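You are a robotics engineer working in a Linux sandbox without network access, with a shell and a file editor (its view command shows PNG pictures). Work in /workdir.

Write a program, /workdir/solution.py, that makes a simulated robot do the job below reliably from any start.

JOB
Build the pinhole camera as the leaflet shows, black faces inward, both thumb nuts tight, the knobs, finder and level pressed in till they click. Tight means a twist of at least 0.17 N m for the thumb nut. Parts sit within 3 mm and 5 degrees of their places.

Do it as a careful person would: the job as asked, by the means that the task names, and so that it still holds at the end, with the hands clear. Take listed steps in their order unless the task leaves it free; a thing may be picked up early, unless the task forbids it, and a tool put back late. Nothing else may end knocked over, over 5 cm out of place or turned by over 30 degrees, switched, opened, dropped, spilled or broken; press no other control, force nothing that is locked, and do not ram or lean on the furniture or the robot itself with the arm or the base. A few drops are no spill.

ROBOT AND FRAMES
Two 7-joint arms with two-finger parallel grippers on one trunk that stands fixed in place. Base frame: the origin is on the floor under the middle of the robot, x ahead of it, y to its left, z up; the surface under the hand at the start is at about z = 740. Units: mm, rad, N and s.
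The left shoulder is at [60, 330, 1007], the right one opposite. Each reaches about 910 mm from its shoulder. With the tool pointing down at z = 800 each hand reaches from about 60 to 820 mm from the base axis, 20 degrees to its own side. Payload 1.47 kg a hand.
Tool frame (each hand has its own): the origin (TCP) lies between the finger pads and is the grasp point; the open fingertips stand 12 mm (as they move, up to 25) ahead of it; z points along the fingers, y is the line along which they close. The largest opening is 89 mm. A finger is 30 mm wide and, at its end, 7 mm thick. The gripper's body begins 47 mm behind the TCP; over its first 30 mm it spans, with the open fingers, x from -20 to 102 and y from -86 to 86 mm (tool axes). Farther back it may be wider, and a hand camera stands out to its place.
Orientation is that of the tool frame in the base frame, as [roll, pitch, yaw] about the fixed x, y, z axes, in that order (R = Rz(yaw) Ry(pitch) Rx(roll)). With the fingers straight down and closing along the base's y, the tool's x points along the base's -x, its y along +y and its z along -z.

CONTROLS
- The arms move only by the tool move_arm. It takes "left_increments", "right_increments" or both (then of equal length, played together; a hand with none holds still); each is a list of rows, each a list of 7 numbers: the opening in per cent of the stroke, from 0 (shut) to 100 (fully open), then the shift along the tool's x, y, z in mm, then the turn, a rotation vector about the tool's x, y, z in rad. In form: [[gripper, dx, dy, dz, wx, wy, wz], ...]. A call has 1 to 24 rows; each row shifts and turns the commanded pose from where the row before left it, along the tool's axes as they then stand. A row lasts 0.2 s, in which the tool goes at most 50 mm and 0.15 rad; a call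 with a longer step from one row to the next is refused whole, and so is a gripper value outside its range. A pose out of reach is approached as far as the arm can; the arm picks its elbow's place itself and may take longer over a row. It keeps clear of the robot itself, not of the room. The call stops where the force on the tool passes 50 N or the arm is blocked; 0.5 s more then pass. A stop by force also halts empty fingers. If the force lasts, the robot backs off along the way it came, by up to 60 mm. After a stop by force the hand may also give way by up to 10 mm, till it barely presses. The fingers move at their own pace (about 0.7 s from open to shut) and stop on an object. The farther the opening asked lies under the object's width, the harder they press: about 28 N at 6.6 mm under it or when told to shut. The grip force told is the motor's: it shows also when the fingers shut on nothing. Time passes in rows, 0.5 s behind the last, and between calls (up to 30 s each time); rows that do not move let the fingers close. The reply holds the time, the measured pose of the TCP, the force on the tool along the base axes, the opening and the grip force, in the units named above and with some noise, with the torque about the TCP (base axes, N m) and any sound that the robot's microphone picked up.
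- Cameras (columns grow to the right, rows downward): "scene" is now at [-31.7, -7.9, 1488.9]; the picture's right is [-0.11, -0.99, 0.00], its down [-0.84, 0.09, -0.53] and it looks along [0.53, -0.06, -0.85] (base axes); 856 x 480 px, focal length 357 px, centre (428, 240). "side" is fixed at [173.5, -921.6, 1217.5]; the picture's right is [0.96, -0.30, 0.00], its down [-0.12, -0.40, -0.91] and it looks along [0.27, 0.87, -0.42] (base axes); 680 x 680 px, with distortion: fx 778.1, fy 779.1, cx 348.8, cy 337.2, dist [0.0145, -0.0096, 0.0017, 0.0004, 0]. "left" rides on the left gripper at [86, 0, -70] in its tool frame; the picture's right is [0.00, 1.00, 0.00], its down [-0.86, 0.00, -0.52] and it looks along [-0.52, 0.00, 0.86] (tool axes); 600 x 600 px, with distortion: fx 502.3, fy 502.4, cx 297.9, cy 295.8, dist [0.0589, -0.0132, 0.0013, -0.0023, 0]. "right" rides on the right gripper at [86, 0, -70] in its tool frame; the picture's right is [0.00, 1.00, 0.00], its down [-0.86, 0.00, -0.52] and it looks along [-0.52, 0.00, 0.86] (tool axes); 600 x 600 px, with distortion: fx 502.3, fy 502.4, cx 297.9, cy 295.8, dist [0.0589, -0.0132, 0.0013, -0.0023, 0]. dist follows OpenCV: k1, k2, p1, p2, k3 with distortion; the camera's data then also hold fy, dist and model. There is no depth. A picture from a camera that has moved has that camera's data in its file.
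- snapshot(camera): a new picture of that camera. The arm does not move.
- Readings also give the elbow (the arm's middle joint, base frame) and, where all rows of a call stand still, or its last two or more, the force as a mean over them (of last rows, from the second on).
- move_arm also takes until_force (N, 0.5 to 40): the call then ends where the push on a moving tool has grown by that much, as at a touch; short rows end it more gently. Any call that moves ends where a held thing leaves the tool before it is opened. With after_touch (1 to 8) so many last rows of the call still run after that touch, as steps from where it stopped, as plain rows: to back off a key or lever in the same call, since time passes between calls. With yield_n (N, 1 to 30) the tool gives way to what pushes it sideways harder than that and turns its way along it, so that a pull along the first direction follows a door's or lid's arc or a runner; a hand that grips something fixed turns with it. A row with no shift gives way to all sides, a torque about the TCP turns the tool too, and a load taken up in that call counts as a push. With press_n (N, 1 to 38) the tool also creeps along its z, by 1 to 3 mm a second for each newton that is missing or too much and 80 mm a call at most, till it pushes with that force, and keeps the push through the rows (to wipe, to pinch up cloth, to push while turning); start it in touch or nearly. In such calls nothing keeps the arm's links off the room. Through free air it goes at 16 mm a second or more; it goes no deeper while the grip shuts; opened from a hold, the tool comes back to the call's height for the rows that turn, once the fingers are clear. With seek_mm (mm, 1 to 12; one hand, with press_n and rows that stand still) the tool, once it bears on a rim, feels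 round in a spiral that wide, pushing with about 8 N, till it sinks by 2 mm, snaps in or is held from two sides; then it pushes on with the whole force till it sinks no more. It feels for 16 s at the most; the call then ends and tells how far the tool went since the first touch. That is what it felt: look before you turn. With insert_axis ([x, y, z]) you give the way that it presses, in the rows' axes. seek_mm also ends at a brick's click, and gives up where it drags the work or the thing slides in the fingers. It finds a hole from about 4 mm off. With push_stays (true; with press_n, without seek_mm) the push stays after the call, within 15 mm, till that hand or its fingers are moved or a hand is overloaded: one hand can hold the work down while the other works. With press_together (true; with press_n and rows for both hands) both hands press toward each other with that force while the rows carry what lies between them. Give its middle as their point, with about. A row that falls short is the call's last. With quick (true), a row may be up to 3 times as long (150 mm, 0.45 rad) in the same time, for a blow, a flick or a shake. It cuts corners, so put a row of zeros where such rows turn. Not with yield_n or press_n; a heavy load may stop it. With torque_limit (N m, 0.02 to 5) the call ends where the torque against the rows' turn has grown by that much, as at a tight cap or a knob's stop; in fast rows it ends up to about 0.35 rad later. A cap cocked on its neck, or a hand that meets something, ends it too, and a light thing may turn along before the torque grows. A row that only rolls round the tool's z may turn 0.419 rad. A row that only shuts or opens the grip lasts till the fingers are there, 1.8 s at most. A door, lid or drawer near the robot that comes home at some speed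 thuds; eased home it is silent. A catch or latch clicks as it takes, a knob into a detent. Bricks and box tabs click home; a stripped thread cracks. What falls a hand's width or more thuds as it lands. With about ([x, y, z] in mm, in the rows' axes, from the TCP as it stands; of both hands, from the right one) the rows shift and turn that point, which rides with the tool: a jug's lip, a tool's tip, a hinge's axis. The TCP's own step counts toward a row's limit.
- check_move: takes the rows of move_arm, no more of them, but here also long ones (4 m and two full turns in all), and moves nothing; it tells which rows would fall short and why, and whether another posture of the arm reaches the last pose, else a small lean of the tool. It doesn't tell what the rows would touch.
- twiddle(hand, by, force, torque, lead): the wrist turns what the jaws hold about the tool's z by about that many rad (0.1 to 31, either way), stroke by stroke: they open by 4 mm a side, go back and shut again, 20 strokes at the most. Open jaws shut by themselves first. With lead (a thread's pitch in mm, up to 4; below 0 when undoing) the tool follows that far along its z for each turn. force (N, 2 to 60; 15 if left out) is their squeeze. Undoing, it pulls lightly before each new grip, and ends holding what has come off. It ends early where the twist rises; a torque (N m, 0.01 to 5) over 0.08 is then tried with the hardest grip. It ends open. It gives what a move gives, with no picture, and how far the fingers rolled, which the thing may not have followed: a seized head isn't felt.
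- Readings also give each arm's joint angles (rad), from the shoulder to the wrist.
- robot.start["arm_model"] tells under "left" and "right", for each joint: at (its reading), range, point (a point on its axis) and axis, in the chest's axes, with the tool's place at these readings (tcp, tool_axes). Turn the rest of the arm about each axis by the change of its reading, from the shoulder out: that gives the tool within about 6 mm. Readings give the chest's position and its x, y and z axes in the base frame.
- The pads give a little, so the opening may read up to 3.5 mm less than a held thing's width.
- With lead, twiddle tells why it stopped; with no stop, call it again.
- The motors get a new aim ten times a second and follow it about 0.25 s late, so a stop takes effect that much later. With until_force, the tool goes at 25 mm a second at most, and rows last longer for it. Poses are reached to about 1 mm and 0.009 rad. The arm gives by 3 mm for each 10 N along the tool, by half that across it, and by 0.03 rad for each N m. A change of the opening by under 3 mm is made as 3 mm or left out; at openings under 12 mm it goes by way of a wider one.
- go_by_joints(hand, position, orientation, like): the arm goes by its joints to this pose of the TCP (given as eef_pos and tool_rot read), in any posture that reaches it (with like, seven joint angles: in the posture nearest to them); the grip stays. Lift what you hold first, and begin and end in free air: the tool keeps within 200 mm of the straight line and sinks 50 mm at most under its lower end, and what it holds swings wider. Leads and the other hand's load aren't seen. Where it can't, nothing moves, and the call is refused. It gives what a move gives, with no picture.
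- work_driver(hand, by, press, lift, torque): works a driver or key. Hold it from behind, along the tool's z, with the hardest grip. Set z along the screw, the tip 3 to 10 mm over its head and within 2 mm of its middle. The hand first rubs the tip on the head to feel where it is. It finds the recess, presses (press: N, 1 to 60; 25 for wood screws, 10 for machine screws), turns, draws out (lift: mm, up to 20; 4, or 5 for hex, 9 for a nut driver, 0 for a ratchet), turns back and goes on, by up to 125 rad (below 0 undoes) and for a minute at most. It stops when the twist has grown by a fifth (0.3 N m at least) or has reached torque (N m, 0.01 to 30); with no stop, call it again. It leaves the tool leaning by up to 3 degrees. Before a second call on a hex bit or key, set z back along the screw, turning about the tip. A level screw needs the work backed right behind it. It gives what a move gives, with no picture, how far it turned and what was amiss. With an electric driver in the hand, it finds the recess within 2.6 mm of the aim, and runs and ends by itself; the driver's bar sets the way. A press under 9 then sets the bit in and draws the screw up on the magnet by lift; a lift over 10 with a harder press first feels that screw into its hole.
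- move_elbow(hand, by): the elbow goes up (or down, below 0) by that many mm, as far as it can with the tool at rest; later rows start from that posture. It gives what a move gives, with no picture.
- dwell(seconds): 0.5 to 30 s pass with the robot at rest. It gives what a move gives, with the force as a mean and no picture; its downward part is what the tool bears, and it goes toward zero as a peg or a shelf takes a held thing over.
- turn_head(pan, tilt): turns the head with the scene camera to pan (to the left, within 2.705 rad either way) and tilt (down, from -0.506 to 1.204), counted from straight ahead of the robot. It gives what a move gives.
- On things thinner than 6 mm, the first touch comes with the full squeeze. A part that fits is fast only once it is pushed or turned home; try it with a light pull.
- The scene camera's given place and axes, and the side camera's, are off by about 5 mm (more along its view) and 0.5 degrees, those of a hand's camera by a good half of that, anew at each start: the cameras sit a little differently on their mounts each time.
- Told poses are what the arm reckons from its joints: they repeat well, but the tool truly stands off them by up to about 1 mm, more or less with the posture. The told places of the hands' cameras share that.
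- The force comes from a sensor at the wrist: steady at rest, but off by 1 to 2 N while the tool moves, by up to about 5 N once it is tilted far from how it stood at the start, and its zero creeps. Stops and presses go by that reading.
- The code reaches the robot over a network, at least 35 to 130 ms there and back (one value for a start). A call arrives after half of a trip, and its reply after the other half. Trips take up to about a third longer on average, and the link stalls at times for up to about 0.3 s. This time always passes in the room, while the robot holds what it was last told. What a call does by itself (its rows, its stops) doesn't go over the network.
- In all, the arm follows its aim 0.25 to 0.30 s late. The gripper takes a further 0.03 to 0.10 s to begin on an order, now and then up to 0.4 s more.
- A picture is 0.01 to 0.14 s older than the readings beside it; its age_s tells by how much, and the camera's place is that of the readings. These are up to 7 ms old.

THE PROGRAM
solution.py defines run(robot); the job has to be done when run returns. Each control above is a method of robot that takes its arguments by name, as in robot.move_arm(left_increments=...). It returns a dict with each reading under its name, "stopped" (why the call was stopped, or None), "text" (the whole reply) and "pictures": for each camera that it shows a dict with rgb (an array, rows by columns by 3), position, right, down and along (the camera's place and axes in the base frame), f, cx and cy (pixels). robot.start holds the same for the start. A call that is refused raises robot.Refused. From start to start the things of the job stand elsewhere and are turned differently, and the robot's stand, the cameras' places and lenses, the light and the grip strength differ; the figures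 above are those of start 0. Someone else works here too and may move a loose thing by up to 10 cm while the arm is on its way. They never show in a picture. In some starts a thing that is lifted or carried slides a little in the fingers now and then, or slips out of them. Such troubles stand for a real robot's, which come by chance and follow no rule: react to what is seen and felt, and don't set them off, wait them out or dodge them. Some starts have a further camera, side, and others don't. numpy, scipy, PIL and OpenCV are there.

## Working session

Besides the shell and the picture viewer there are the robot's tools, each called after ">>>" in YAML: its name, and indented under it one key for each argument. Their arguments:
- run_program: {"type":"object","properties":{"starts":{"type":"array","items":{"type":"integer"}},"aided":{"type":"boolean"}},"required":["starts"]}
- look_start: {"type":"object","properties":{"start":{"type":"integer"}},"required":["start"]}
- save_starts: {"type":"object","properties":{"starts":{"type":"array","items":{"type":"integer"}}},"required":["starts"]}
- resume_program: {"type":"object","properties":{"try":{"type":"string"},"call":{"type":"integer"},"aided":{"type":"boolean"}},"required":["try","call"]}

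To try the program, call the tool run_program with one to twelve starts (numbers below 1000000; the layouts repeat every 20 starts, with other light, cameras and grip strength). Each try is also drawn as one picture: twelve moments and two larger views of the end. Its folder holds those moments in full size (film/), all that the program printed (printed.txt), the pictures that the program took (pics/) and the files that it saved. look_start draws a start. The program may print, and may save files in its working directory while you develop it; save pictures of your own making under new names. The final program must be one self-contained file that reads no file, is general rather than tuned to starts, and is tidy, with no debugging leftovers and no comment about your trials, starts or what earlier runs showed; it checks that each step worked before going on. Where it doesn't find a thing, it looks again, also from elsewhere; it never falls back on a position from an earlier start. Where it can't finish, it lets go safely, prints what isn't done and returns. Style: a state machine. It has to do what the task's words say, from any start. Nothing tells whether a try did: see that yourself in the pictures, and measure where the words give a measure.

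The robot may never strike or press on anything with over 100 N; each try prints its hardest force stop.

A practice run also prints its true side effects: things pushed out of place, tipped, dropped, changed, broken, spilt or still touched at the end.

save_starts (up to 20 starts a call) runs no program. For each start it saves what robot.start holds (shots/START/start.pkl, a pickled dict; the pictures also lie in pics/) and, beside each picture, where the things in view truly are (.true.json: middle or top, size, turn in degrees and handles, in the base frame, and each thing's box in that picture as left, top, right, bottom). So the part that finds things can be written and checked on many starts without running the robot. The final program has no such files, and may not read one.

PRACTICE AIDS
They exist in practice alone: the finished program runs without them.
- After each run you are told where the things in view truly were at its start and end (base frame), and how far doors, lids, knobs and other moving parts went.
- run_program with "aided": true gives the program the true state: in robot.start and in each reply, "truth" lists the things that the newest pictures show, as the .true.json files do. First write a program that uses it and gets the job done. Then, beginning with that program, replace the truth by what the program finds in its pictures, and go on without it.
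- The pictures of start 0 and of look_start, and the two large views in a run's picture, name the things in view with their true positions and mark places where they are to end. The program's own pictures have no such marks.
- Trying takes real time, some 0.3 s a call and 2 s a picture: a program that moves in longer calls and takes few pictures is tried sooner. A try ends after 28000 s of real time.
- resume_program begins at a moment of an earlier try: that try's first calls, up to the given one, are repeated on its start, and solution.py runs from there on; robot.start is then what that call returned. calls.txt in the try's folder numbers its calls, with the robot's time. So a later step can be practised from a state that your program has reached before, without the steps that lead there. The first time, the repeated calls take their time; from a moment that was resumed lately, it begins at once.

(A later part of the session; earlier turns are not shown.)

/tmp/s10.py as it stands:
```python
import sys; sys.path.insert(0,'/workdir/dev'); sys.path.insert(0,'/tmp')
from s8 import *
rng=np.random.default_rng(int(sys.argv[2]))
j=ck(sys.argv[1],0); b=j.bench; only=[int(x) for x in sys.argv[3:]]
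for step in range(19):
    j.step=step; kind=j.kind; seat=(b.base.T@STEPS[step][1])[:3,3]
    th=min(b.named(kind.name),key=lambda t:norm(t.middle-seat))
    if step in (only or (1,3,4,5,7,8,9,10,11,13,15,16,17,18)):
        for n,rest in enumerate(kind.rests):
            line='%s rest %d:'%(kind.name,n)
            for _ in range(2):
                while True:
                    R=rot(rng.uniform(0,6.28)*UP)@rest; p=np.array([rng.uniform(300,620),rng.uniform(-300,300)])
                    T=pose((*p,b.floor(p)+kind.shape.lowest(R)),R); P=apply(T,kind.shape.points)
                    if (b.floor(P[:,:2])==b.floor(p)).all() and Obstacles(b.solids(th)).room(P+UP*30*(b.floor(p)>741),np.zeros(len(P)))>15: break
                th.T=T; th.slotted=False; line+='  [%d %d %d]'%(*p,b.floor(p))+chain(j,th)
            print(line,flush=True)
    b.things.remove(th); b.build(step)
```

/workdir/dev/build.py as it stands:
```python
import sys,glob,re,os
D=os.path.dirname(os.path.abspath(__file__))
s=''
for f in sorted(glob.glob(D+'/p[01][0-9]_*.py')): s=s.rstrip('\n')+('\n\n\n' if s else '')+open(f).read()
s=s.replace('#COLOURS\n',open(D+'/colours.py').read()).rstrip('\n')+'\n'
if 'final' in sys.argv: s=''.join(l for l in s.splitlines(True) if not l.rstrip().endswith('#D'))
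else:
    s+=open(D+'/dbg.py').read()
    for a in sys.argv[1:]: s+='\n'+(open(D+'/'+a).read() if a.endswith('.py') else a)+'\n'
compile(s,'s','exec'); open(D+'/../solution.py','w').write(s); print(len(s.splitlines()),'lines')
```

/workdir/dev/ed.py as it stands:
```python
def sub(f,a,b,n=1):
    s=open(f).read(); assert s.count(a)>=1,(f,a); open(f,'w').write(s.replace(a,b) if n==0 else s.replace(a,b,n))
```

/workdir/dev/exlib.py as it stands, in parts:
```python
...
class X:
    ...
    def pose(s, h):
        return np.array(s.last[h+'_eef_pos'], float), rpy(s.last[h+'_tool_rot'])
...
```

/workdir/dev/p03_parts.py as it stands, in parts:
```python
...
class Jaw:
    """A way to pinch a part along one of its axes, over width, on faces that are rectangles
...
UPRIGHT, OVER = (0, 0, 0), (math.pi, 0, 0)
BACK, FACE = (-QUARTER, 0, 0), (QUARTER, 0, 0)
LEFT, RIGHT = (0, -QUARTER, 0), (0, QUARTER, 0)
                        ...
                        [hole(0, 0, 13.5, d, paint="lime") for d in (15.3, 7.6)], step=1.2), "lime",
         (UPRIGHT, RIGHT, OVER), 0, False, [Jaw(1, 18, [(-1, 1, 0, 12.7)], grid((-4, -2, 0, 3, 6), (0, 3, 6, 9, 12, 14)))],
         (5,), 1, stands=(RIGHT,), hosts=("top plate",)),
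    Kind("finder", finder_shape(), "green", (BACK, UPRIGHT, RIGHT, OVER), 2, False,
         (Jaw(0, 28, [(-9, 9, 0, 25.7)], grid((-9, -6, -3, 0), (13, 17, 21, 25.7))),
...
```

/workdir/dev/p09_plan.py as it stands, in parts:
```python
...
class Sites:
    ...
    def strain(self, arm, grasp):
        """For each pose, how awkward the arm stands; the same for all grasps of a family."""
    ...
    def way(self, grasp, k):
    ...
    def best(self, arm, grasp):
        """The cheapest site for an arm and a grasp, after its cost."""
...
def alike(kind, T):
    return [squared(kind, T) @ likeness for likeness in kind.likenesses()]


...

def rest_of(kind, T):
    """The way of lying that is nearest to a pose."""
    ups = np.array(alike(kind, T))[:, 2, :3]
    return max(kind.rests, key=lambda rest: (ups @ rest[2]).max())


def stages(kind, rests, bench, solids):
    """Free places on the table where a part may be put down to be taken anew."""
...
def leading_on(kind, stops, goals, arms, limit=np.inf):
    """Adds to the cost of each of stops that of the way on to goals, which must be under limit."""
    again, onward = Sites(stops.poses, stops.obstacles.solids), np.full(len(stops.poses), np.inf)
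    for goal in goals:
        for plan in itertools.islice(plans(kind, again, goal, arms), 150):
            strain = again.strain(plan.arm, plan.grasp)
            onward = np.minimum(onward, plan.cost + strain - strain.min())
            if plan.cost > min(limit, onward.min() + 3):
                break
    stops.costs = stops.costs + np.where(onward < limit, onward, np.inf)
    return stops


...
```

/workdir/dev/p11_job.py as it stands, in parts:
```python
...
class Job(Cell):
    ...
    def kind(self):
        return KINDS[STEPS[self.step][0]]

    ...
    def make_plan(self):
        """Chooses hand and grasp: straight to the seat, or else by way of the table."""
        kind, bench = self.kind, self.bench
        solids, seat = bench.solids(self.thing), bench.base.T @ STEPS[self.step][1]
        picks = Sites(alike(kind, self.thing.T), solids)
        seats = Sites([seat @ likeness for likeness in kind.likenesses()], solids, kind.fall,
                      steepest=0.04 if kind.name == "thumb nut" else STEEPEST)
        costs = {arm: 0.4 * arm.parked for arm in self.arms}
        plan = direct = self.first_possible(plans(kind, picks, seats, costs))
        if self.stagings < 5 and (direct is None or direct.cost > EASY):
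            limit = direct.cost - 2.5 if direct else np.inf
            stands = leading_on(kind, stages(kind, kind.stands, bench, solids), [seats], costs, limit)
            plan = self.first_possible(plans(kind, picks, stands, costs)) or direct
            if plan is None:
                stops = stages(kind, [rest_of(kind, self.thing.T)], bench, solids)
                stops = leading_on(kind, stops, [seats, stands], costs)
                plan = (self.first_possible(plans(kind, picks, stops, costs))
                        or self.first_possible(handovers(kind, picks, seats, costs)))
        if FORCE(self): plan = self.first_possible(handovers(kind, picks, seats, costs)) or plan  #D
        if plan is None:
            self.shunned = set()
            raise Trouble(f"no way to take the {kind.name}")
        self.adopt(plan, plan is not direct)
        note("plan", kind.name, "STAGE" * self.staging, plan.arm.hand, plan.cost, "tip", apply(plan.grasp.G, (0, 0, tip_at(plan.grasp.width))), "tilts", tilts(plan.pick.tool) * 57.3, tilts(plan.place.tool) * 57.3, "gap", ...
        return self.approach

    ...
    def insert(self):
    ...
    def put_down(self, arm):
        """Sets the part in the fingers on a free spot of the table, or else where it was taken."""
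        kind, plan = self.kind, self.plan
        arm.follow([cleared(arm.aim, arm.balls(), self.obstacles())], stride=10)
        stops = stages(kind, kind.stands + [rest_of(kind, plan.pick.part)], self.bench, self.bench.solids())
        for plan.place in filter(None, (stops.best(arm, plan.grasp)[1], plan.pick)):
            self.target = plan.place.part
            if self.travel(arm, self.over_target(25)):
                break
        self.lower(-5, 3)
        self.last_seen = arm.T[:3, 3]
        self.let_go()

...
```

```bash
cd /workdir/dev; cat > /tmp/e6.py <<'E'
import sys; sys.path.insert(0,'/workdir/dev')
from ed import sub
sub('p09_plan.py','''            strain = again.strain(plan.arm, plan.grasp)
            onward = np.minimum(onward, plan.cost + strain - strain.min())
''','''            costs = plan.cost - again.best(plan.arm, plan.grasp)[0] + again.strain(plan.arm, plan.grasp)
            for k in np.flatnonzero(costs < np.minimum(onward - 0.5, plan.cost + 3)):
                onward[k] = min(onward[k], costs[k] + again.way(plan.grasp, k)[0])
''')
sub('p11_job.py','''stages(kind, [rest_of(kind, self.thing.T)], bench, solids)''','''stages(kind, rests_from(kind, self.thing.T), bench, solids)''')
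sub('p11_job.py','''kind.stands + [rest_of(kind, plan.pick.part)]''','''rests_from(kind, plan.pick.part)''')
sub('p09_plan.py','''def rest_of(kind, T):
    """The way of lying that is nearest to a pose."""
    ups = np.array(alike(kind, T))[:, 2, :3]
    return max(kind.rests, key=lambda rest: (ups @ rest[2]).max())
''','''def rests_from(kind, T):
    """The ways in which a part may be put down: those of its kind, and as it lay at pose T."""
    ups = np.array(alike(kind, T))[:, 2, :3]
    lay = max(kind.rests, key=lambda rest: (ups @ rest[2]).max())
    return [rest for rest in kind.stands if not np.allclose(rest, lay)] + [lay]
''')
sub('p03_parts.py','(UPRIGHT, RIGHT, OVER), 0, False, [Jaw(1, 18,','(UPRIGHT, RIGHT, OVER, (0, 0.62, 0)), 0, False, [Jaw(1, 18,')
sub('p03_parts.py','(BACK, UPRIGHT, RIGHT, OVER), 2','(BACK, UPRIGHT, RIGHT, OVER, (0, 0.487, 0)), 2')
E
python /tmp/e6.py; python build.py; export OMP_NUM_THREADS=1; (timeout 570 python /tmp/s10.py -q 024_start41 2 13 15 18 > /tmp/o1 2>&1 & timeout 570 python /tmp/s10.py -q 024_start43 2 16 17  >/tmp/o2 2>&1; wait); cat /tmp/o1 /tmp/o2
```

```text
2690 lines
thumb nut rest 0:  [317 -135 740] r3.0/0-0  [479 -209 758] r2.9/0-0
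thumb nut rest 1:  [609 109 740] Sl7.1/19-30e3(6s) r2.5/0-0  [595 -17 740] r4.8/49-0
thumb nut rest 2:  [583 107 740] NOWAY(11s)  [506 -56 758] Sr11.2/45-45e5 r2.5/0-0
thumb nut rest 3:  [585 68 740] NOWAY(11s)  [459 115 832] NOWAY(29s)
knob rest 0:  [467 -170 758] r9.5/30-60e4(7s)  [312 121 740] r8.9/30-60e4
knob rest 1:  [611 55 740] Sr16.9/30-60(11s) r8.8/30-60e4(6s)  [430 -182 758] Sr17.0/30-60(13s) r8.8/30-60e4
knob rest 2:  [357 62 740] r6.6/0-60e4(10s)  [306 199 740] l5.2/30-30e4
shutter rest 0:  [461 262 762] l3.0/0-0e2  [608 -164 740] r2.6/0-0e2
shutter rest 1:  [302 -211 740] Sl22.0/0-0 l14.7/45-45  [612 68 740] l14.9/45-45
level rest 0:  [395 188 740] r2.9/0-0(7s)  [317 -135 740] r3.3/0-0(7s)
level rest 1:  [479 -209 758] NOWAY(62s)  [609 109 740] NOWAY(70s)
level rest 2:  [359 -92 740] NOWAY(64s)  [585 165 762] NOWAY(62s)
level rest 3:  [334 -237 740] l5.1/6-30  [583 107 740] l5.5/21-15
finder rest 0:  [585 68 740] Sl9.6/15-15 r6.9/60-30e2  [312 121 740] r7.0/45-45e2
finder rest 1:  [587 201 762] l2.0/0-0  [611 55 740] r2.3/0-0e2
finder rest 2:  [357 62 740] l5.9/30-60  [306 199 740] l5.3/45-45
finder rest 3:  [483 70 740] Sr13.5/30-60 r7.4/30-60e2  [608 -164 758] Sr13.3/30-60 r7.4/30-60e2
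finder rest 4:  [477 -274 758] r2.0/13-15  [596 170 762] l4.8/43-15
```

```bash
cd /workdir/dev; ls; wc -l p*.py colours.py dbg.py; cat build.py; cat st.sh; cat lg.sh; ls /workdir/runs | tail -20; ls /tmp/*.py
```

```text
Tf.pkl
Tt.pkl
base_fit.pkl
build.py
c1.py
c2.py
c3.py
c4.py
colours.py
d1.py
d2.py
dbg.py
ds.py
e1.py
e2.py
ed.py
ex1.py
ex2.py
ex3.py
ex4.py
ex5.py
ex6.py
exlib.py
g1.py
g2.py
g3.py
g4.py
g5.py
g6.py
g7.py
gmm.py
lg.sh
lib0.py
m1.py
m2.py
m3.py
m4.py
m5.py
m6.py
mounts.pkl
mounts0.pkl
off.py
old1
old2
old3
old4
p00_head.py
p01_geom.py
p02_shape.py
p03_parts.py
p04_view.py
p05_find.py
p06_arm.py
p07_route.py
p08_bench.py
p09_plan.py
p10_cell.py
p11_job.py
pv.py
rs.sh
samples.pkl
show.py
st.sh
t1.py
tr1.py
x1.py
    22 p00_head.py
    65 p01_geom.py
   222 p02_shape.py
   215 p03_parts.py
   227 p04_view.py
   263 p05_find.py
   244 p06_arm.py
    68 p07_route.py
   196 p08_bench.py
   271 p09_plan.py
   289 p10_cell.py
   498 p11_job.py
    17 pv.py
    43 colours.py
    65 dbg.py
  2705 total
import sys,glob,re,os
D=os.path.dirname(os.path.abspath(__file__))
s=''
for f in sorted(glob.glob(D+'/p[01][0-9]_*.py')): s=s.rstrip('\n')+('\n\n\n' if s else '')+open(f).read()
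s=s.replace('#COLOURS\n',open(D+'/colours.py').read()).rstrip('\n')+'\n'
if 'final' in sys.argv: s=''.join(l for l in s.splitlines(True) if not l.rstrip().endswith('#D'))
else:
    s+=open(D+'/dbg.py').read()
    for a in sys.argv[1:]: s+='\n'+(open(D+'/'+a).read() if a.endswith('.py') else a)+'\n'
compile(s,'s','exec'); open(D+'/../solution.py','w').write(s); print(len(s.splitlines()),'lines')
#!/bin/bash
# per-step retries and verify supports
for r in "$@"; do echo -n "$r: "; awk '/^CHECKPOINT/{if(n!="")printf "%s%s r%d %s| ",n,s,r,v; n=substr($4,1,4); r=0; v=""; s=""} /^retry/{r++} /^plan.*STAGE/{s=s"S"} /^verify/{v=$(NF-1)} /^TROUBLE|^CRASH/{s=s"!"} END{printf "%s%s r%d %s\n",n,s,r,v}' /workdir/runs/$r/log.txt; done
#!/bin/bash
# lg.sh rundir [from-step]: compact log
awk -v s="${2:-0}" '/^CHECKPOINT/{on=($3>=s)} on||s==0||/TROUBLE|CRASH|Error/' /workdir/runs/$1/log.txt | grep -v '^== ' | sed 's/^STOPPED move_arm stopped in row.*changed by as much.*/stop/; s/^pic v0*\([0-9]*\).*/#\1/; s/^CHECKPOINT/\nCK/' | cut -c1-${3:-230} | tr '\n' '|' | sed 's/||/\n/g'; echo
017_start3
017_start5
018_start5
019_start5
020_start5
021_start5
022_start5
023_start5
024_start40
024_start41
024_start42
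024_start43
024_start44
024_start46
024_start47
024_start48
024_start49
024_start50
024_start51
024_start52
/tmp/e.py
/tmp/e1.py
/tmp/e2.py
/tmp/e3.py
/tmp/e4.py
/tmp/e5.py
/tmp/e6.py
/tmp/k1.py
/tmp/k10.py
/tmp/k11.py
/tmp/k12.py
/tmp/k13.py
/tmp/k2.py
/tmp/k3.py
/tmp/k4.py
/tmp/k5.py
/tmp/k6.py
/tmp/k7.py
/tmp/k8.py
/tmp/k9.py
/tmp/reg.py
/tmp/s1.py
/tmp/s10.py
/tmp/s2.py
/tmp/s3.py
/tmp/s4.py
/tmp/s5.py
/tmp/s6.py
/tmp/s7.py
/tmp/s8.py
/tmp/s9.py
```

```bash
cd /workdir/dev; cat /tmp/s8.py; cat /tmp/reg.py; cat off.py; cat dbg.py
```

```text
import sys; sys.path.insert(0,'/workdir/dev')
from off import *
import off
def chain(j,thing,depth=0):
    out=''; j.thing=thing; j.stagings=0; j.shunned=set(); j.within_reach=lambda p:True
    while True:
        t=time.time()
        try: j.make_plan()
        except Trouble: return out+' NOWAY(%.0fs)'%(time.time()-t)
        p=j.plan; hand=getattr(p,'then',None)
        out+=' %s%s%.1f/%d-%d'%('H' if hand else 'S'*j.staging,p.arm.hand[0],p.cost,tilts(p.pick.tool)*57.3+.5,tilts(p.place.tool)*57.3+.5)+('e%d'%p.place.early if p.place.early>1 else '')+('(%.0fs)'%(time.time()-t) if time.time()-t>6 else '')
        if hand: out+='>%.1f/%d-%d'%(hand.cost,tilts(hand.pick.tool)*57.3+.5,tilts(hand.place.tool)*57.3+.5)
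        if not j.staging or hand: return out
        thing.T=p.place.part; thing.slotted=False; j.stagings+=1
if __name__=='__main__':
  for run in sys.argv[1:]:
    j=ck(run,0); b=j.bench; line=run
    for step in range(19):
        j.step=step; things=b.named(j.kind.name); seat=(b.base.T@STEPS[step][1])[:3,3]
        if things:
            th=min(things,key=lambda t:norm(t.middle-seat)); line+=' |'+j.kind.name[:4]+chain(j,th); b.things.remove(th)
        else: line+=' |MISSING '+j.kind.name
        b.build(step)
    print(line,flush=True)
import sys; sys.path.insert(0,'/workdir/dev')
from off import *
from show import *
import glob
exec(open('/workdir/dev/lib0.py').read().split("def overlay")[1].split("def bundle")[0].join(["def overlay",""]))
def gv(p):
    d,items=pickle.load(open(p,'rb')); d.pop('_tones',0)
    v=View.__new__(View); v.__dict__.update(d); v.rgb=cv2.imdecode(d['rgb'],1)[...,::-1].copy(); v.blinds=[(finger_shape(round(d['gap'])),v.tool)]
    return v,[(Shape(*a),T) for a,T in items]
_note=note
note=lambda *a: None
ims=[]
for run in sys.argv[2:]:
    step=None; last=None
    for l in open(f'/workdir/runs/{run}/log.txt'):
        if l.startswith('CHECKPOINT'): step=int(l.split()[2])
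        if l.startswith('inspect'): name=l[8:].split(' moved')[0].split(' NOT')[0]; line=l
        if l.startswith('pic') and 'inspect' in l and (sys.argv[1]=='all' or name in sys.argv[1]):
            v,it=gv(f'/workdir/runs/{run}/{l.split()[1]}.pkl')
            j=ck(run,step) if step is not None else ck('018_start5',14); b=j.bench; mid=apply(it[0][1],it[0][0].middle)
            ths=b.named(name)
            if not ths: continue
            th=min(ths,key=lambda t:norm(t.middle-mid))
            if norm(th.middle-mid)>25: th.T=it[0][1]
            t=time.time(); b.refind(th,[v],True); f=b.doubt
            P=f.kind.shape.points; a=apply(f.T,P); o=apply(it[0][1],P); d=cKDTree(o).query(a)[0].max()
            print(len(ims),run,l.split()[1],name,'d %.1f zz %.2f merit %.2f pur %.2f sup %.2f ev %.0f t %.1f'%(d,f.T[2,2],f.merit,f.purity,f.support,f.evidence,time.time()-t),'| was',line.split('zz')[1].strip()[:26])
            u=v.project(f.middle).astype(int); r=int(1.3*f.kind.shape.radius*502/norm(f.middle-v.eye)); x0,y0=np.clip(u-r,0,600-2*r)
            im=overlay(v,[(f.kind.shape,f.T)],(x0,y0,x0+2*r,y0+2*r),240/(2*r)); cv2.putText(im,str(len(ims)),(2,14),0,.5,(255,255,0)); ims.append(im)
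mont(ims,6,'/workdir/v/a.png')
# offline access to a checkpoint:  from off import *; job=ck('013_start3',2)
import os,sys
QUIET="-q" in sys.argv; sys.argv=[a for a in sys.argv if a!="-q"]; os.chdir('/tmp'); sys.path.insert(0,'/workdir/dev')
os.system('python /workdir/dev/build.py >/dev/null') if '-b' in sys.argv else None
exec(compile(open('/workdir/solution.py').read(),'/workdir/solution.py','exec'))
np.set_printoptions(precision=2,suppress=True,linewidth=160)
def note(*a): QUIET or print(*map(_f,a))
class _R:
    start=None; Refused=KeyError
    def check_move(self,**k): return {}
def ck(run,step):
    j=restore(_R(),f'/workdir/runs/{run}/ck{step:02d}.pkl'); j.step=step; return j
def checkpoint(j): pass


# ---- development only
import pickle, time, os, traceback, re
_LOG=open('log.txt','a'); _N=[0,0,0.0]; _T0=time.time()
def _f(a):
    if isinstance(a,(float,np.floating)): return f'{a:.2f}'
    if isinstance(a,np.ndarray): return '['+' '.join(f'{x:.1f}' for x in a.ravel())+']'
    if isinstance(a,(list,tuple)): return '('+' '.join(map(_f,a))+')'
    return str(a)
def note(*a):
    if a[0]=='==': a=a+(f'call {_N[0]} t {_N[2]:.0f} real {time.time()-_T0:.0f}',)
    print(*map(_f,a),file=_LOG,flush=True)
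def show(tag,view,items,thing=None):
    if thing is not None:
        ok=items; f=ok or _JOB[0].bench.doubt; items=[(f.kind.shape,f.T)]
        note(tag,thing.kind.name,'moved' if ok else 'NOT FOUND',f.middle-thing.middle,apart(f.T,thing.T)[1]*57.3,'zz',f.T[2,2],'merit',f.merit,f.purity,f.support,f.halo)
    _N[1]+=1
    d=dict({k:v for k,v in view.__dict__.items() if k not in('tones','ridges')},blinds=[],rgb=cv2.imencode('.webp',view.rgb[...,::-1],[cv2.IMWRITE_WEBP_QUALITY,95])[1])
    d['gap']=view.blinds[0][0].boxes[3,1,1]*2-17 if view.blinds else 0
    pickle.dump((d,[((sh.solids,sh.discs,sh.lines,sh.step),T) for sh,T in items]),open(f'v{_N[1]:03d}_{tag}.pkl','wb'))
    note('pic',f'v{_N[1]:03d}_{tag}')
class _Proxy:
    def __init__(self,r): self.r=r; self.start=r.start; self.Refused=r.Refused
    def __getattr__(self,name):
        f=getattr(self.r,name)
        def g(**k):
            _N[0]+=1
            r=f(**k)
            if 'time' in r: _N[2]=r['time']
            if r.get('stopped'): note('STOPPED',name,r['stopped'])
            for key in r:
                if 'sound' in key or 'hear' in key: note('SOUND',key,r[key])
            x={k:r[k] for k in r if not re.search("eef_pos|tool_rot|ft_force|mean force|moment|finger_gap|gripper_force|joint|elbow|chest|head pan|^time|^text|^pictures|^stopped|heard|truth",k)}
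            if x and name not in("snapshot","check_move") and (name!="move_arm" or "seek_mm" in k or "torque_limit" in k): note("TEXT",x)
            return r
        return g
VERBOSE=True
def checkpoint(job):
    if _N[0]==0 and RESUME: return
    b=job.bench; _JOB[0]=job
    d=dict(things=[(t.kind.name,t.T,t.slotted) for t in b.things],clutter=[(sh.hi[0],T) for sh,T in b.clutter],table=b.table,built=b.built,slack=job.slack,
        arms=[{k:v for k,v in a.__dict__.items() if k not in('rig','chain','load')} for a in job.arms],start=_START)
    pickle.dump(d,open(f'ck{job.step:02d}.pkl','wb')); note('CHECKPOINT step',job.step,STEPS[job.step][0],'call',_N[0])
def restore(robot,path):
    d=pickle.load(open(path,'rb')); now=robot.start; robot.start=d['start']; job=Job(robot); b=job.bench
    _START.update(d['start'])
    for n,T,s in d['things']: b.things.append(Thing(KINDS.get(n,PROP),T)); b.things[-1].slotted=s
    b.clutter=[(Shape([cyl(2*r,(0,100),'print')],step=30),T) for r,T in d['clutter']]; b.table=d['table']; [b.build(s) for s in d['built']]; job.surveyed=True; job.slack=d.get('slack',[]); _JOB[0]=job
    for a,x in zip(job.arms,d['arms']): a.__dict__.update(x)
    return job
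_START={}; _JOB=[None]
RESUME=None
FORCE=lambda job: False
def run(robot):
    robot=_Proxy(robot)
    try:
        if RESUME:
            job=restore(robot,RESUME); job.run(job.choose)
        else:
            _START.update({k:robot.start[k] for k in robot.start.keys() if k not in('pictures','truth')})
            _START['pictures']={h:{k:(np.zeros((2,2,3),np.uint8) if k=='rgb' else robot.start['pictures'][h][k]) for k in robot.start['pictures'][h].keys()} for h in HANDS}
            _JOB[0]=job=Job(robot); job.run(job.survey)
    except Exception:
        note('CRASH',traceback.format_exc()); print('CRASH')
```

```bash
cd /workdir/dev; cat p11_job.py
```

```text
# ---------------------------------------------------------------- the job as a state machine

CLICKS = ("knob", "level", "finder")
EASY, TRIES, PATIENCE = 6.5, 12, 9
NUT_TWIST, NUT_LEAD, NUT_START = 0.24, 0.8, 6.8


def next_aim(tried):
    """The likeliest offset of a hole that was missed at the offsets tried (tool's x, y)."""
    cells = np.array(grid(np.arange(-4, 4.1, 0.25), np.arange(-3, 3.1, 0.25)))
    belief = (1 + ((cells / (1.0, 0.6)) ** 2).sum(1)) ** -2
    for miss in tried:
        belief *= 1 - 0.92 * np.exp(-(((cells - miss) / 0.6) ** 2).sum(1) ** 2)
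    near = np.linalg.norm(cells[:, None] - cells, axis=2) < 0.55
    return cells[(near @ belief).argmax()]


class Job(Cell):
    """Each state is a method that does its work and returns the next state.

    step is the leaflet's step at hand, thing the part for it and plan the way to take it. target
    is where the part is to go: its seat (in the base's frame), or the table when staging.
    slack lists the steps whose nuts are run down but not tight yet.
    """

    def __init__(self, robot):
        super().__init__(robot)
        self.overview, self.head = [], None
        self.step = self.thing = self.plan = self.seat = self.target = self.last_seen = None
        self.staging, self.tried, self.slack, self.shunned = False, [], [], set()
        self.troubles = self.stagings = self.presses = 0

    @property
    def arm(self):
        return self.plan.arm

    @property
    def kind(self):
        return KINDS[STEPS[self.step][0]]

    def run(self, state):
        while state:
            note("==", state.__name__)  #D
            try:
                state = state()
            except (Trouble, self.robot.Refused) as trouble:
                print(f"{state.__name__}: {trouble}")
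                note("TROUBLE", state.__name__, trouble)  #D
                self.troubles += 1
                state = self.recover if self.troubles < PATIENCE + 4 else None

    # Finding out how things stand

    def survey(self):
        """Pictures of the whole table, and a first look for the base."""
        order = sorted(self.arms, key=lambda arm: -arm.side * arm.T[1, 3])
        self.overview, self.bench = [], Bench()
        for arm in order:
            self.park(arm)
            self.overview.append((arm, arm.look()))
        for arm in order:
            middle = (490 + 60 * (-1) ** self.troubles * min(self.troubles, 1), arm.side * 120, TABLE)
            if self.travel(arm, arm.viewpoint(middle, 540 - 25 * self.troubles, -arm.side * 0.2)):
                self.overview.append((arm, arm.look()))
            self.park(arm)
        self.head = self.head_view()
        self.bench.survey([view for _, view in self.overview], self.head, ("leaflet", "tray", "rack", "base"))
        if self.bench.missing("base"):
            raise Trouble("the base isn't found")
        return self.set_up

    def set_up(self):
        """Calibrates both hands on the base and reads the table with them."""
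        for arm in self.arms:
            self.calibrate(arm)
        for arm, view in self.overview:
            view.T = view.tool @ arm.mount
        self.bench.things = [self.bench.base]
        self.bench.survey([view for _, view in self.overview], self.head, ("leaflet", "tray", "rack") + LOOSE)
        self.look_for(LOOSE)
        self.surveyed = True
        return self.choose

    def choose(self):
        """Takes up the leaflet's next step, with the nearest part for it."""
        todo = [step for step in range(len(STEPS)) if step not in self.bench.built]
        if self.slack and STEPS[todo[0]][0] != "thumb nut":
            if self.step < todo[0]: self.step = todo[0]; checkpoint(self); self.step -= 1  #D
            return self.tighten
        if not todo:
            return self.finish
        if todo[0] != self.step:
            self.step, self.shunned, self.last_seen = todo[0], set(), None
            self.troubles = self.stagings = 0
            checkpoint(self)  #D
        seat = (self.bench.base.T @ STEPS[self.step][1])[:3, 3]
        things = self.bench.named(self.kind.name)
        if not things or self.last_seen is not None:
            return self.search
        self.thing = min(things, key=lambda thing: norm(thing.middle - seat))
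        return self.make_plan if self.thing.slotted and self.kind.spin != 1 and not self.troubles else self.inspect

    def search(self):
        """Looks for a part whose place isn't known, first where it was last seen."""
        first, self.last_seen = self.last_seen, None
        self.look_for([self.kind.name], first)
        if not self.bench.named(self.kind.name):
            raise Trouble(f"no {self.kind.name} is found")
        return self.choose

    def inspect(self):
        """A close look at the part, to tell how it lies."""
        thing, views, find = self.thing, [], None
        arms = sorted(self.arms, key=lambda arm: 150 * arm.parked - arm.side * thing.middle[1])
        for leans in ((0.4, 0.6, 0.15), (0.6, 0.8, 0.3)):
            looks = (self.view_of(arm, thing.middle, 190 + thing.kind.shape.radius, leans, None, (thing,), views)
                     for arm in arms)
            views = views + list(itertools.islice(filter(None, looks), 1))
            if views:
                find = self.bench.refind(thing, views, True)
                show("inspect", views[-1], find, thing)  #D
            if find and find.merit > 1.4 and find.support > 0.68:
                break
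        if find:
            thing.T = find.T
            return self.make_plan
        self.bench.things.remove(thing)
        self.bench.mistakes.append((thing.kind, thing.middle))
        self.last_seen = thing.middle
        raise Trouble(f"the {thing.kind.name} isn't where it was seen")

    # Taking a part

    def make_plan(self):
        """Chooses hand and grasp: straight to the seat, or else by way of the table."""
        kind, bench = self.kind, self.bench
        solids, seat = bench.solids(self.thing), bench.base.T @ STEPS[self.step][1]
        picks = Sites(alike(kind, self.thing.T), solids)
        seats = Sites([seat @ likeness for likeness in kind.likenesses()], solids, kind.fall,
                      steepest=0.04 if kind.name == "thumb nut" else STEEPEST)
        costs = {arm: 0.4 * arm.parked for arm in self.arms}
        plan = direct = self.first_possible(plans(kind, picks, seats, costs))
        if self.stagings < 5 and (direct is None or direct.cost > EASY):
            limit = direct.cost - 2.5 if direct else np.inf
            stands = leading_on(kind, stages(kind, kind.stands, bench, solids), [seats], costs, limit)
            plan = self.first_possible(plans(kind, picks, stands, costs)) or direct
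            if plan is None:
                stops = stages(kind, rests_from(kind, self.thing.T), bench, solids)
                stops = leading_on(kind, stops, [seats, stands], costs)
                plan = (self.first_possible(plans(kind, picks, stops, costs))
                        or self.first_possible(handovers(kind, picks, seats, costs)))
        if FORCE(self): plan = self.first_possible(handovers(kind, picks, seats, costs)) or plan  #D
        if plan is None:
            self.shunned = set()
            raise Trouble(f"no way to take the {kind.name}")
        self.adopt(plan, plan is not direct)
        note("plan", kind.name, "STAGE" * self.staging, plan.arm.hand, plan.cost, "tip", apply(plan.grasp.G, (0, 0, tip_at(plan.grasp.width))), "tilts", tilts(plan.pick.tool) * 57.3, tilts(plan.place.tool) * 57.3, "gap", plan.pick.gap, "early", plan.place.early)  #D
        return self.approach

    def adopt(self, plan, staging):
        self.plan, self.staging, self.target = plan, staging, plan.place.part
        self.seat = inv(self.bench.base.T) @ plan.place.part

    def first_possible(self, candidates):
        """The first of some plans that the arm can go through, by the robot's own word."""
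        refused = set()
        for plan in candidates:
            if plan.sort not in self.shunned | refused:
                if self.within_reach(plan):
                    return plan
                refused.add(plan.sort)
                if len(refused) == 10:
                    break
        return None

    def approach(self):
        """Goes to the part with the fingers just wide enough, and looks at it once more."""
        arm, pick, thing = self.arm, self.plan.pick, self.thing
        arm.grip = 100 * pick.gap / STROKE
        if not self.travel(arm, pick.tool @ shift(z=-BACK_OFF)) or not arm.reaches([pick.tool]):
            self.shunned.add(self.plan.sort)
            return self.make_plan
        view = arm.look()
        find = self.bench.refind(thing, [view], False)
        show("approach", view, find, thing)  #D
        if not find:
            raise Trouble(f"the {self.kind.name} isn't seen before the fingers")
        found = spun_like(self.kind, find.T, thing.T)
        change, thing.T = found @ inv(thing.T), found
        far, angle = apart(change @ pick.part, pick.part)
        if far > 7 or angle > 0.15:
            raise Trouble(f"the {self.kind.name} doesn't lie as it did")
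        pick.part, pick.tool = change @ pick.part, change @ pick.tool
        return self.grip

    def shut(self, arm, plan):
        """Shuts the fingers, which must stop at the width of the part."""
        width = plan.grasp.width
        arm.set_gap(0)
        note("gap", arm.gap, width, arm.force)  #D
        if not -min(3.0, 0.6 * width) < arm.gap - width < 1.5:
            arm.set_gap(plan.pick.gap)
            raise Trouble("the grip missed")
        arm.load_width = min(arm.gap, width)

    def grip(self):
        arm, pick, grasp = self.arm, self.plan.pick, self.plan.grasp
        arm.follow(backed(pick.tool, BACK_OFF - 5))
        if not arm.follow([pick.tool], until_force=8) and apart(arm.T, pick.tool)[0] > 2:
            self.shunned.add(self.plan.sort)
            raise Trouble("the fingers met something")
        arm.settle(pick.tool, (0, 0, 15))
        self.shut(arm, self.plan)
        miss = inv(arm.T) @ pick.tool
        arm.load = self.kind.shape, pose(miss[:3, 3] * (1, 0, 1), rot(rotvec(miss) * (0, 1, 0))) @ inv(grasp.G)
        self.bench.things.remove(self.thing)
        if not arm.follow([cleared(arm.aim, arm.balls(), self.obstacles())], stride=16):
            raise Trouble(f"the {self.kind.name} can't be lifted")
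        return self.hand_over if self.plan.then else self.carry

    def hand_over(self):
        """Gives the part to the other hand, which takes it in the way that the seat needs."""
        giver, plan = self.arm, self.plan.then
        taker, shape = plan.arm, self.kind.shape
        self.shunned.add(self.plan.sort)
        if not self.travel(giver, self.plan.place.tool):
            raise Trouble(f"no way to carry the {self.kind.name}")
        self.measure_load(giver, giver.look())
        part, taker.grip = giver.T @ giver.load[1], 100 * plan.pick.gap / STROKE
        tool, hand = part @ plan.grasp.G, (hand_shape(round(giver.gap)), giver.T)
        if not (self.move(taker, tool @ shift(z=-70), [hand, (shape, part)]) and taker.reaches([tool])
                and taker.follow(backed(tool, 25, 0), stride=15, until_force=5)):
            raise Trouble("the hands don't get together")
        taker.settle(tool, PINCH)
        show("handover", taker.look(), [(shape, part)])  #D
        self.shut(taker, plan)
        taker.load, giver.load = (shape, inv(plan.grasp.G)), None
        giver.set_gap(self.plan.place.gap)
        giver.follow(backed(giver.aim, 70), stride=15)
        self.adopt(plan, False)
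        self.park(giver, [(hand_shape(round(taker.gap)), taker.T), (shape, part)])
        return self.carry

    # Setting it in place

    def over_target(self, height):
        """The tool's pose that holds the part so high over where it is to go."""
        return raised(self.target @ inv(self.arm.load[1]), height)

    def foot(self):
        """The middle of the held part's lower end in the tool frame."""
        shape = self.kind.shape
        return apply(inv(self.over_target(0)), self.target[:3, 3] - shape.lowest(self.target[:3, :3]) * UP)

    def height(self):
        return self.arm.T[2, 3] - self.over_target(0)[2, 3]

    def offset(self):
        """How far the part's foot is from over its place, across and along the jaws."""
        return self.sideways() @ (apply(self.arm.T, self.foot()) - apply(self.over_target(0), self.foot()))

    def sideways(self):
        across = unit(self.arm.T[:3, 1] * (1, 1, 0))
        return np.array([cross(across, UP), across])

    def sight(self, doubt=False):
        """Measures the part in the fingers and the camera under it in one picture."""
        arm = self.arm
        view = arm.look()
        if doubt:
            self.measure_load(arm, view)
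        else:
            arm.load = arm.load[0], self.fit_load(arm, view, arm.load[1])[0]
        held = [(arm.load[0], view.tool @ arm.load[1])]
        if not self.staging:
            if not self.locate_base(view, held) and doubt:
                self.find_base(arm)
            self.target = self.locate_host(view, self.kind.hosts, held) @ self.seat
        show("sight", view, held + [self.bench.base.solid])  #D

    def carry(self):
        """Brings the part over its place, which may have moved meanwhile."""
        arm = self.arm
        for _ in range(4):
            if not self.travel(arm, cleared(self.over_target(0), arm.balls(), self.obstacles())):
                self.shunned.add(self.plan.sort)
                raise Trouble(f"no way to carry the {self.kind.name}")
            self.sight(True)
            if norm(self.offset()) < 20:
                return self.set_down if self.staging else self.align
        raise Trouble("the camera isn't made out")

    def set_down(self):
        """Stands the part on the table, to be taken again in another way."""
        arm = self.arm
        arm.follow([self.over_target(self.height()), self.over_target(14)], stride=20)
        arm.settle(self.over_target(14), within=3)
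        self.lower(-5, 3)
        self.thing, self.stagings = Thing(self.kind, self.target), self.stagings + 1
        self.shunned = set()
        self.let_go()
        self.bench.things.append(self.thing)
        return self.inspect

    def align(self):
        arm, hover = self.arm, self.kind.entry[0] + 4
        arm.follow([self.over_target(self.height()), self.over_target(min(self.height(), hover + 10))], stride=20)
        arm.follow([self.over_target(hover)], rest=1, until_force=5)
        for _ in range(3):
            self.sight()
            goal = self.over_target(hover)
            far = apart(goal, arm.T)[0]
            if far > 15:
                return self.carry
            arm.settle(goal, self.foot())
            if far < 2.5:
                break
        self.tried, self.rig.clicked = [], False
        note("aligned", self.offset(), rotvec(inv(self.target) @ arm.T @ arm.load[1]) * 57.3)  #D
        return self.insert

    def lower(self, end, force=6):
        """Lowers the part to a height over its place, slowly where it meets something."""
        arm, path = self.arm, []
        start = height = self.height()
        while height > end:
            slow = any(-2 < height - mark < 5 for mark in (*self.kind.entry, 0))
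            height = max(height - (1.4 if slow else 4), end)
            path.append(raised(arm.aim, height - start))
        if path:
            arm.follow(path, until_force=force)
        note("lowered", self.height(), self.offset(), arm.force)  #D
        return self.height()

    def insert(self):
        early = self.plan.place.early
        height = self.lower(early or -2)
        if self.kind.name == "thumb nut":
            return self.unjam if height > NUT_START else self.run_down
        if self.kind.name in CLICKS:
            return self.unjam if height > self.kind.entry[0] - 1.2 else self.release
        return self.unjam if height > max(early + 1.5, 4) else self.release

    def unjam(self):
        """Lifts a part that has met a rim and tries again, with a new look or a little aside."""
        arm, height = self.arm, self.height()
        if len(self.tried) == TRIES:
            raise Trouble(f"the {self.kind.name} sticks {height:.1f} mm over its seat")
        mark = min(self.kind.entry, key=lambda mark: abs(mark - height))
        if 1.5 < abs(mark - height) < 5:
            arm.load, height = (arm.load[0], inv(arm.T) @ raised(arm.T @ arm.load[1], mark - height)), mark
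        touched = arm.T
        arm.follow([raised(arm.aim, 3)], rest=1)
        if len(self.tried) % 4 == 0:
            self.sight(height > self.kind.entry[0] - 3)
        self.tried.append(self.offset() + self.sideways() @ (apply(touched, self.foot()) - apply(arm.T, self.foot())))
        aside = next_aim(self.tried)
        arm.settle(pose(aside @ self.sideways()) @ self.over_target(height + 3), self.foot())
        note("retry", len(self.tried), "missed", self.tried[-1], "aim", aside)  #D
        return self.insert

    def let_go(self):
        arm = self.arm
        arm.load = None
        arm.set_gap(self.plan.place.gap)
        arm.follow(backed(arm.aim, 30), stride=10)
        arm.grip = max(arm.grip, 60)
        arm.follow([raised(arm.aim, 25)], rest=1)

    def release(self):
        self.let_go()
        self.presses = 0
        return self.press if self.kind.name in CLICKS else self.verify

    # Fastening and checking it

    def run_down(self):
        """Spins the nut down its post till it meets the top plate."""
        arm = self.arm
        arm.load = None
        for _ in range(4):
            reply = arm.call("twiddle", hand=arm.hand, by=20.0, force=15, torque=0.06, lead=NUT_LEAD)
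            if reply["stopped"]:
                break
        self.plan.place.gap = arm.gap
        return self.release

    def tighten(self):
        """One hand holds the camera down by one nut while the other turns the other nut tight."""
        bench, step = self.bench, self.slack[0]
        seat = STEPS[step][1]
        near, far = (apply(bench.base.T, seat[:3, 3] * (k, 1, 1)) for k in (1, -1))
        arms = sorted(self.arms, key=lambda arm: arm.side * (far - near)[1])
        for arm, helper, needed in ((*arms, True), (*arms[::-1], True), (*arms, False), (*arms[::-1], False)):
            over = self.plumb(arm, near + (4 + tip_at(25)) * UP, 40)
            arm.grip = 100 * 40 / STROKE
            if self.travel(arm, raised(over, 35)) and (self.hold_down(helper, far + 14 * UP, over) or not needed):
                break
        else:
            raise Trouble("no way to the thumb nut")
        if not self.locate_base(arm.look()):
            raise Trouble("the camera isn't made out")
        over = pose(apply(bench.base.T, seat[:3, 3]) - near) @ over
        if not arm.follow([raised(over, 30), over], until_force=8):
            raise Trouble("the fingers met something")
        arm.settle(over)
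        reply = arm.call("twiddle", hand=arm.hand, by=8.0, force=30, torque=NUT_TWIST, lead=NUT_LEAD / 8)
        for each in (arm, helper):
            each.follow([raised(each.aim, 40 * (not each.parked))], stride=15)
        if "torque" not in (reply["stopped"] or ""):
            raise Trouble("the thumb nut isn't tight yet")
        self.slack.remove(step)
        return self.choose

    def press(self):
        """Presses the part home with the shut fingertips."""
        arm, shape = self.arm, self.kind.shape
        tool, arm.grip = self.plumb(arm, self.target[:3, 3] + (shape.hi[2] + tip_at(0)) * UP, 0), 0.0
        self.bench.things.append(Thing(self.kind, raised(self.target, min(self.kind.entry[0], 15))))
        moved = self.travel(arm, raised(tool, 24))
        self.bench.things.pop()
        if not moved:
            raise Trouble(f"no way to press the {self.kind.name}")
        self.presses += 1
        arm.follow([raised(tool, lift) for lift in (19, 15, 12, 9, 6, 4, 2, 0, -2, -4)], until_force=4)
        note("touch", arm.T[2, 3] - tool[2, 3])  #D
        if arm.stopped and arm.T[2, 3] - tool[2, 3] < 8:
            arm.play([[0.0] * 7] * 8, press_n=23 + 5 * self.presses if self.kind.name in CLICKS else 8)
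        note("pressed", arm.T[2, 3] - tool[2, 3], arm.force)  #D
        arm.follow([raised(tool, 25)], stride=10)
        arm.grip = 60
        arm.follow([raised(tool, 55)], rest=1)
        return self.verify

    def verify(self):
        """Looks whether the part sits on its seat, if need be from a second side."""
        bench, shape, view = self.bench, self.kind.shape, self.arm.look()
        clicked = self.kind.name not in CLICKS or self.rig.clicked
        for second in (False, True):
            if second:
                top = self.target[:3, 3] + shape.hi[2] * UP
                view = self.view_of(self.arm, top, 190, (0.6, 0.4), None, (bench.base,), [view]) or view
            self.locate_base(view, [(shape, self.target)])
            seat = bench.base.T @ self.seat
            T, share, count = fit(shape, seat, [view], (0.5, 0.5, 2, 0.005, 0.005, 0.01), about=seat[:3, 3],
                                  others=[bench.base.solid], reaches=COARSE[1:])
            note("verify", (inv(seat) @ T)[:3, 3], rotvec(inv(seat) @ T) * 57.3, share, count)  #D
            show("verify", view, [(shape, T), bench.base.solid])  #D
            if share > 0.42 and apart(seat, T)[0] < 2.7 and (clicked or self.presses > 1):
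                bench.build(self.step)
                self.slack += [self.step] * (self.kind.name == "thumb nut")
                return self.choose
        if self.presses < 1 + (self.kind.name in CLICKS) and self.kind.name != "thumb nut":
            return self.press
        self.last_seen = seat[:3, 3]
        raise Trouble(f"the {self.kind.name} isn't seen on its seat")

    # When something has gone wrong, and at the end

    def recover(self):
        """Frees the hands and takes the step up anew, or gives up."""
        if self.plan and self.bench.missing(self.kind.name) > 0 and self.last_seen is None:
            self.last_seen = self.arm.T[:3, 3]
        for arm in self.arms:
            if arm.load:
                self.put_down(arm)
            elif not arm.parked:
                self.withdraw(arm)
        if self.troubles >= PATIENCE:
            return self.finish
        return self.choose if self.surveyed else self.survey

    def put_down(self, arm):
        """Sets the part in the fingers on a free spot of the table, or else where it was taken."""
        kind, plan = self.kind, self.plan
        arm.follow([cleared(arm.aim, arm.balls(), self.obstacles())], stride=10)
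        stops = stages(kind, rests_from(kind, plan.pick.part), self.bench, self.bench.solids())
        for plan.place in filter(None, (stops.best(arm, plan.grasp)[1], plan.pick)):
            self.target = plan.place.part
            if self.travel(arm, self.over_target(25)):
                break
        self.lower(-5, 3)
        self.last_seen = arm.T[:3, 3]
        self.let_go()

    def finish(self):
        """Takes both hands clear and says what is left to do."""
        left = [name for step, (name, _) in enumerate(STEPS) if step not in self.bench.built]
        left += ["tightening a thumb nut"] * len(self.slack)
        print("Not done: " + ", ".join(left) if left else "The camera is built.")
        self.troubles = 2 * PATIENCE
        for arm in self.arms:
            self.park(arm)


def run(robot):
    job = Job(robot)
    job.run(job.survey)
```

```bash
cd /workdir/dev; python build.py; export OMP_NUM_THREADS=1; (timeout 560 python /tmp/s8.py -q 024_start40 024_start41 024_start42 > /tmp/o1.txt 2>&1 &  timeout 560 python /tmp/s8.py -q 024_start48 024_start49 024_start50 > /tmp/o2.txt 2>&1; wait); cat /tmp/o1.txt /tmp/o2.txt
```

```text
2690 lines
024_start40 |roll r1.5/0-0 |roll r1.5/0-0 |baff r2.5/15-15 |baff l2.6/0-0 |film r1.7/0-0 |spoo r4.1/15-15e1 |end  r1.5/0-0 |end  r1.8/0-0 |fron l2.0/0-0 |wind l2.1/0-0 |pinh r4.4/0-0e16 |top  r2.9/0-0e8 |thum r2.7/0-0 |thum l3.0/0-0 |knob l9.9/45-45e4(8s) |knob l8.8/60-30e4(6s) |leve r2.8/0-0 |find r1.6/0-0 |shut r2.4/0-0e2
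024_start41 |roll r1.5/0-0 |roll r1.5/0-0 |baff l2.5/0-0 |baff l2.5/0-0 |film r1.9/0-0 |spoo r4.1/15-15e1 |end  r2.0/0-0 |end  r1.9/0-0 |fron Sl10.3/30-60 r1.6/0-0 |wind l2.1/0-0 |pinh l4.9/0-0e16 |top  r3.1/0-0e8 |thum l2.9/0-0 |thum r3.0/0-0 |knob Sr11.0/15-15(10s) r8.1/60-30e4 |knob Sr16.9/30-60(9s) r8.8/30-60e4 |leve r3.1/0-0 |find r2.2/0-0e2 |shut l3.0/0-0e2
024_start42 |roll r1.5/0-0 |roll r1.5/0-0 |baff l2.4/0-0 |baff l2.4/0-0 |film l2.2/0-0 |spoo l4.6/15-15e1 |end  l2.1/0-0 |end  r2.2/15-15 |fron Sl10.7/30-60 r1.6/0-0 |wind l2.2/0-0 |pinh l5.0/0-0e16 |top  r3.3/0-0e8 |thum r2.5/0-0 |thum r2.8/0-0 |knob Sl11.4/0-0(10s) l8.5/60-30e4 |knob l5.2/15-45e2 |leve r3.2/0-0 |find r10.2/30-60 |shut l3.0/0-0e2
024_start48 |roll r1.5/0-0 |roll r1.5/0-0 |baff l2.5/0-0 |baff l2.5/0-0 |film r1.8/0-0 |spoo r4.1/15-15e1 |end  r1.6/0-0 |end  r1.7/0-0 |fron Hl11.6/15-78(8s)>11.6/76-45 |wind l2.0/0-0 |pinh r4.7/0-0e16 |top  r3.0/0-0e8 |thum l2.9/0-0 |thum r2.5/0-0 |knob r9.6/30-60e4 |knob r6.0/30-30e4(9s) |leve r3.4/0-0(7s) |find r6.4/30-60 |shut r2.7/0-0e2
024_start49 |roll r1.5/0-0 |roll r1.5/0-0 |baff r2.0/0-0 |baff r2.4/15-15 |film r5.7/30-30 |spoo r4.1/15-15e1 |end  r1.7/0-0 |end  Sr12.1/45-45(8s) r1.7/0-0 |fron NOWAY(7s) |wind l2.1/0-0 |pinh r5.0/15-15e16 |top  r3.1/0-0e8 |thum r2.8/0-0 |thum r2.9/0-0 |knob l8.5/60-30e4 |knob r4.7/30-30e4 |leve r3.0/0-0 |find Sr13.0/30-60 r7.2/45-45e2 |shut r4.7/15-15
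024_start50 |roll r1.9/0-0 |roll r1.9/0-0 |baff l2.0/0-0 |baff l2.0/0-0 |film l1.8/0-0 |spoo l4.2/15-15e1 |end  l1.7/0-0 |end  l1.7/0-0 |fron l1.8/0-0 |wind l1.7/0-0 |pinh l4.6/0-0e16 |top  r3.5/0-0e8 |thum l2.5/0-0 |thum r3.3/0-0 |knob l8.7/30-60e4 |knob l4.8/30-30e4 |leve l3.3/0-0 |find r2.3/0-0 |shut l2.6/0-0e2
```

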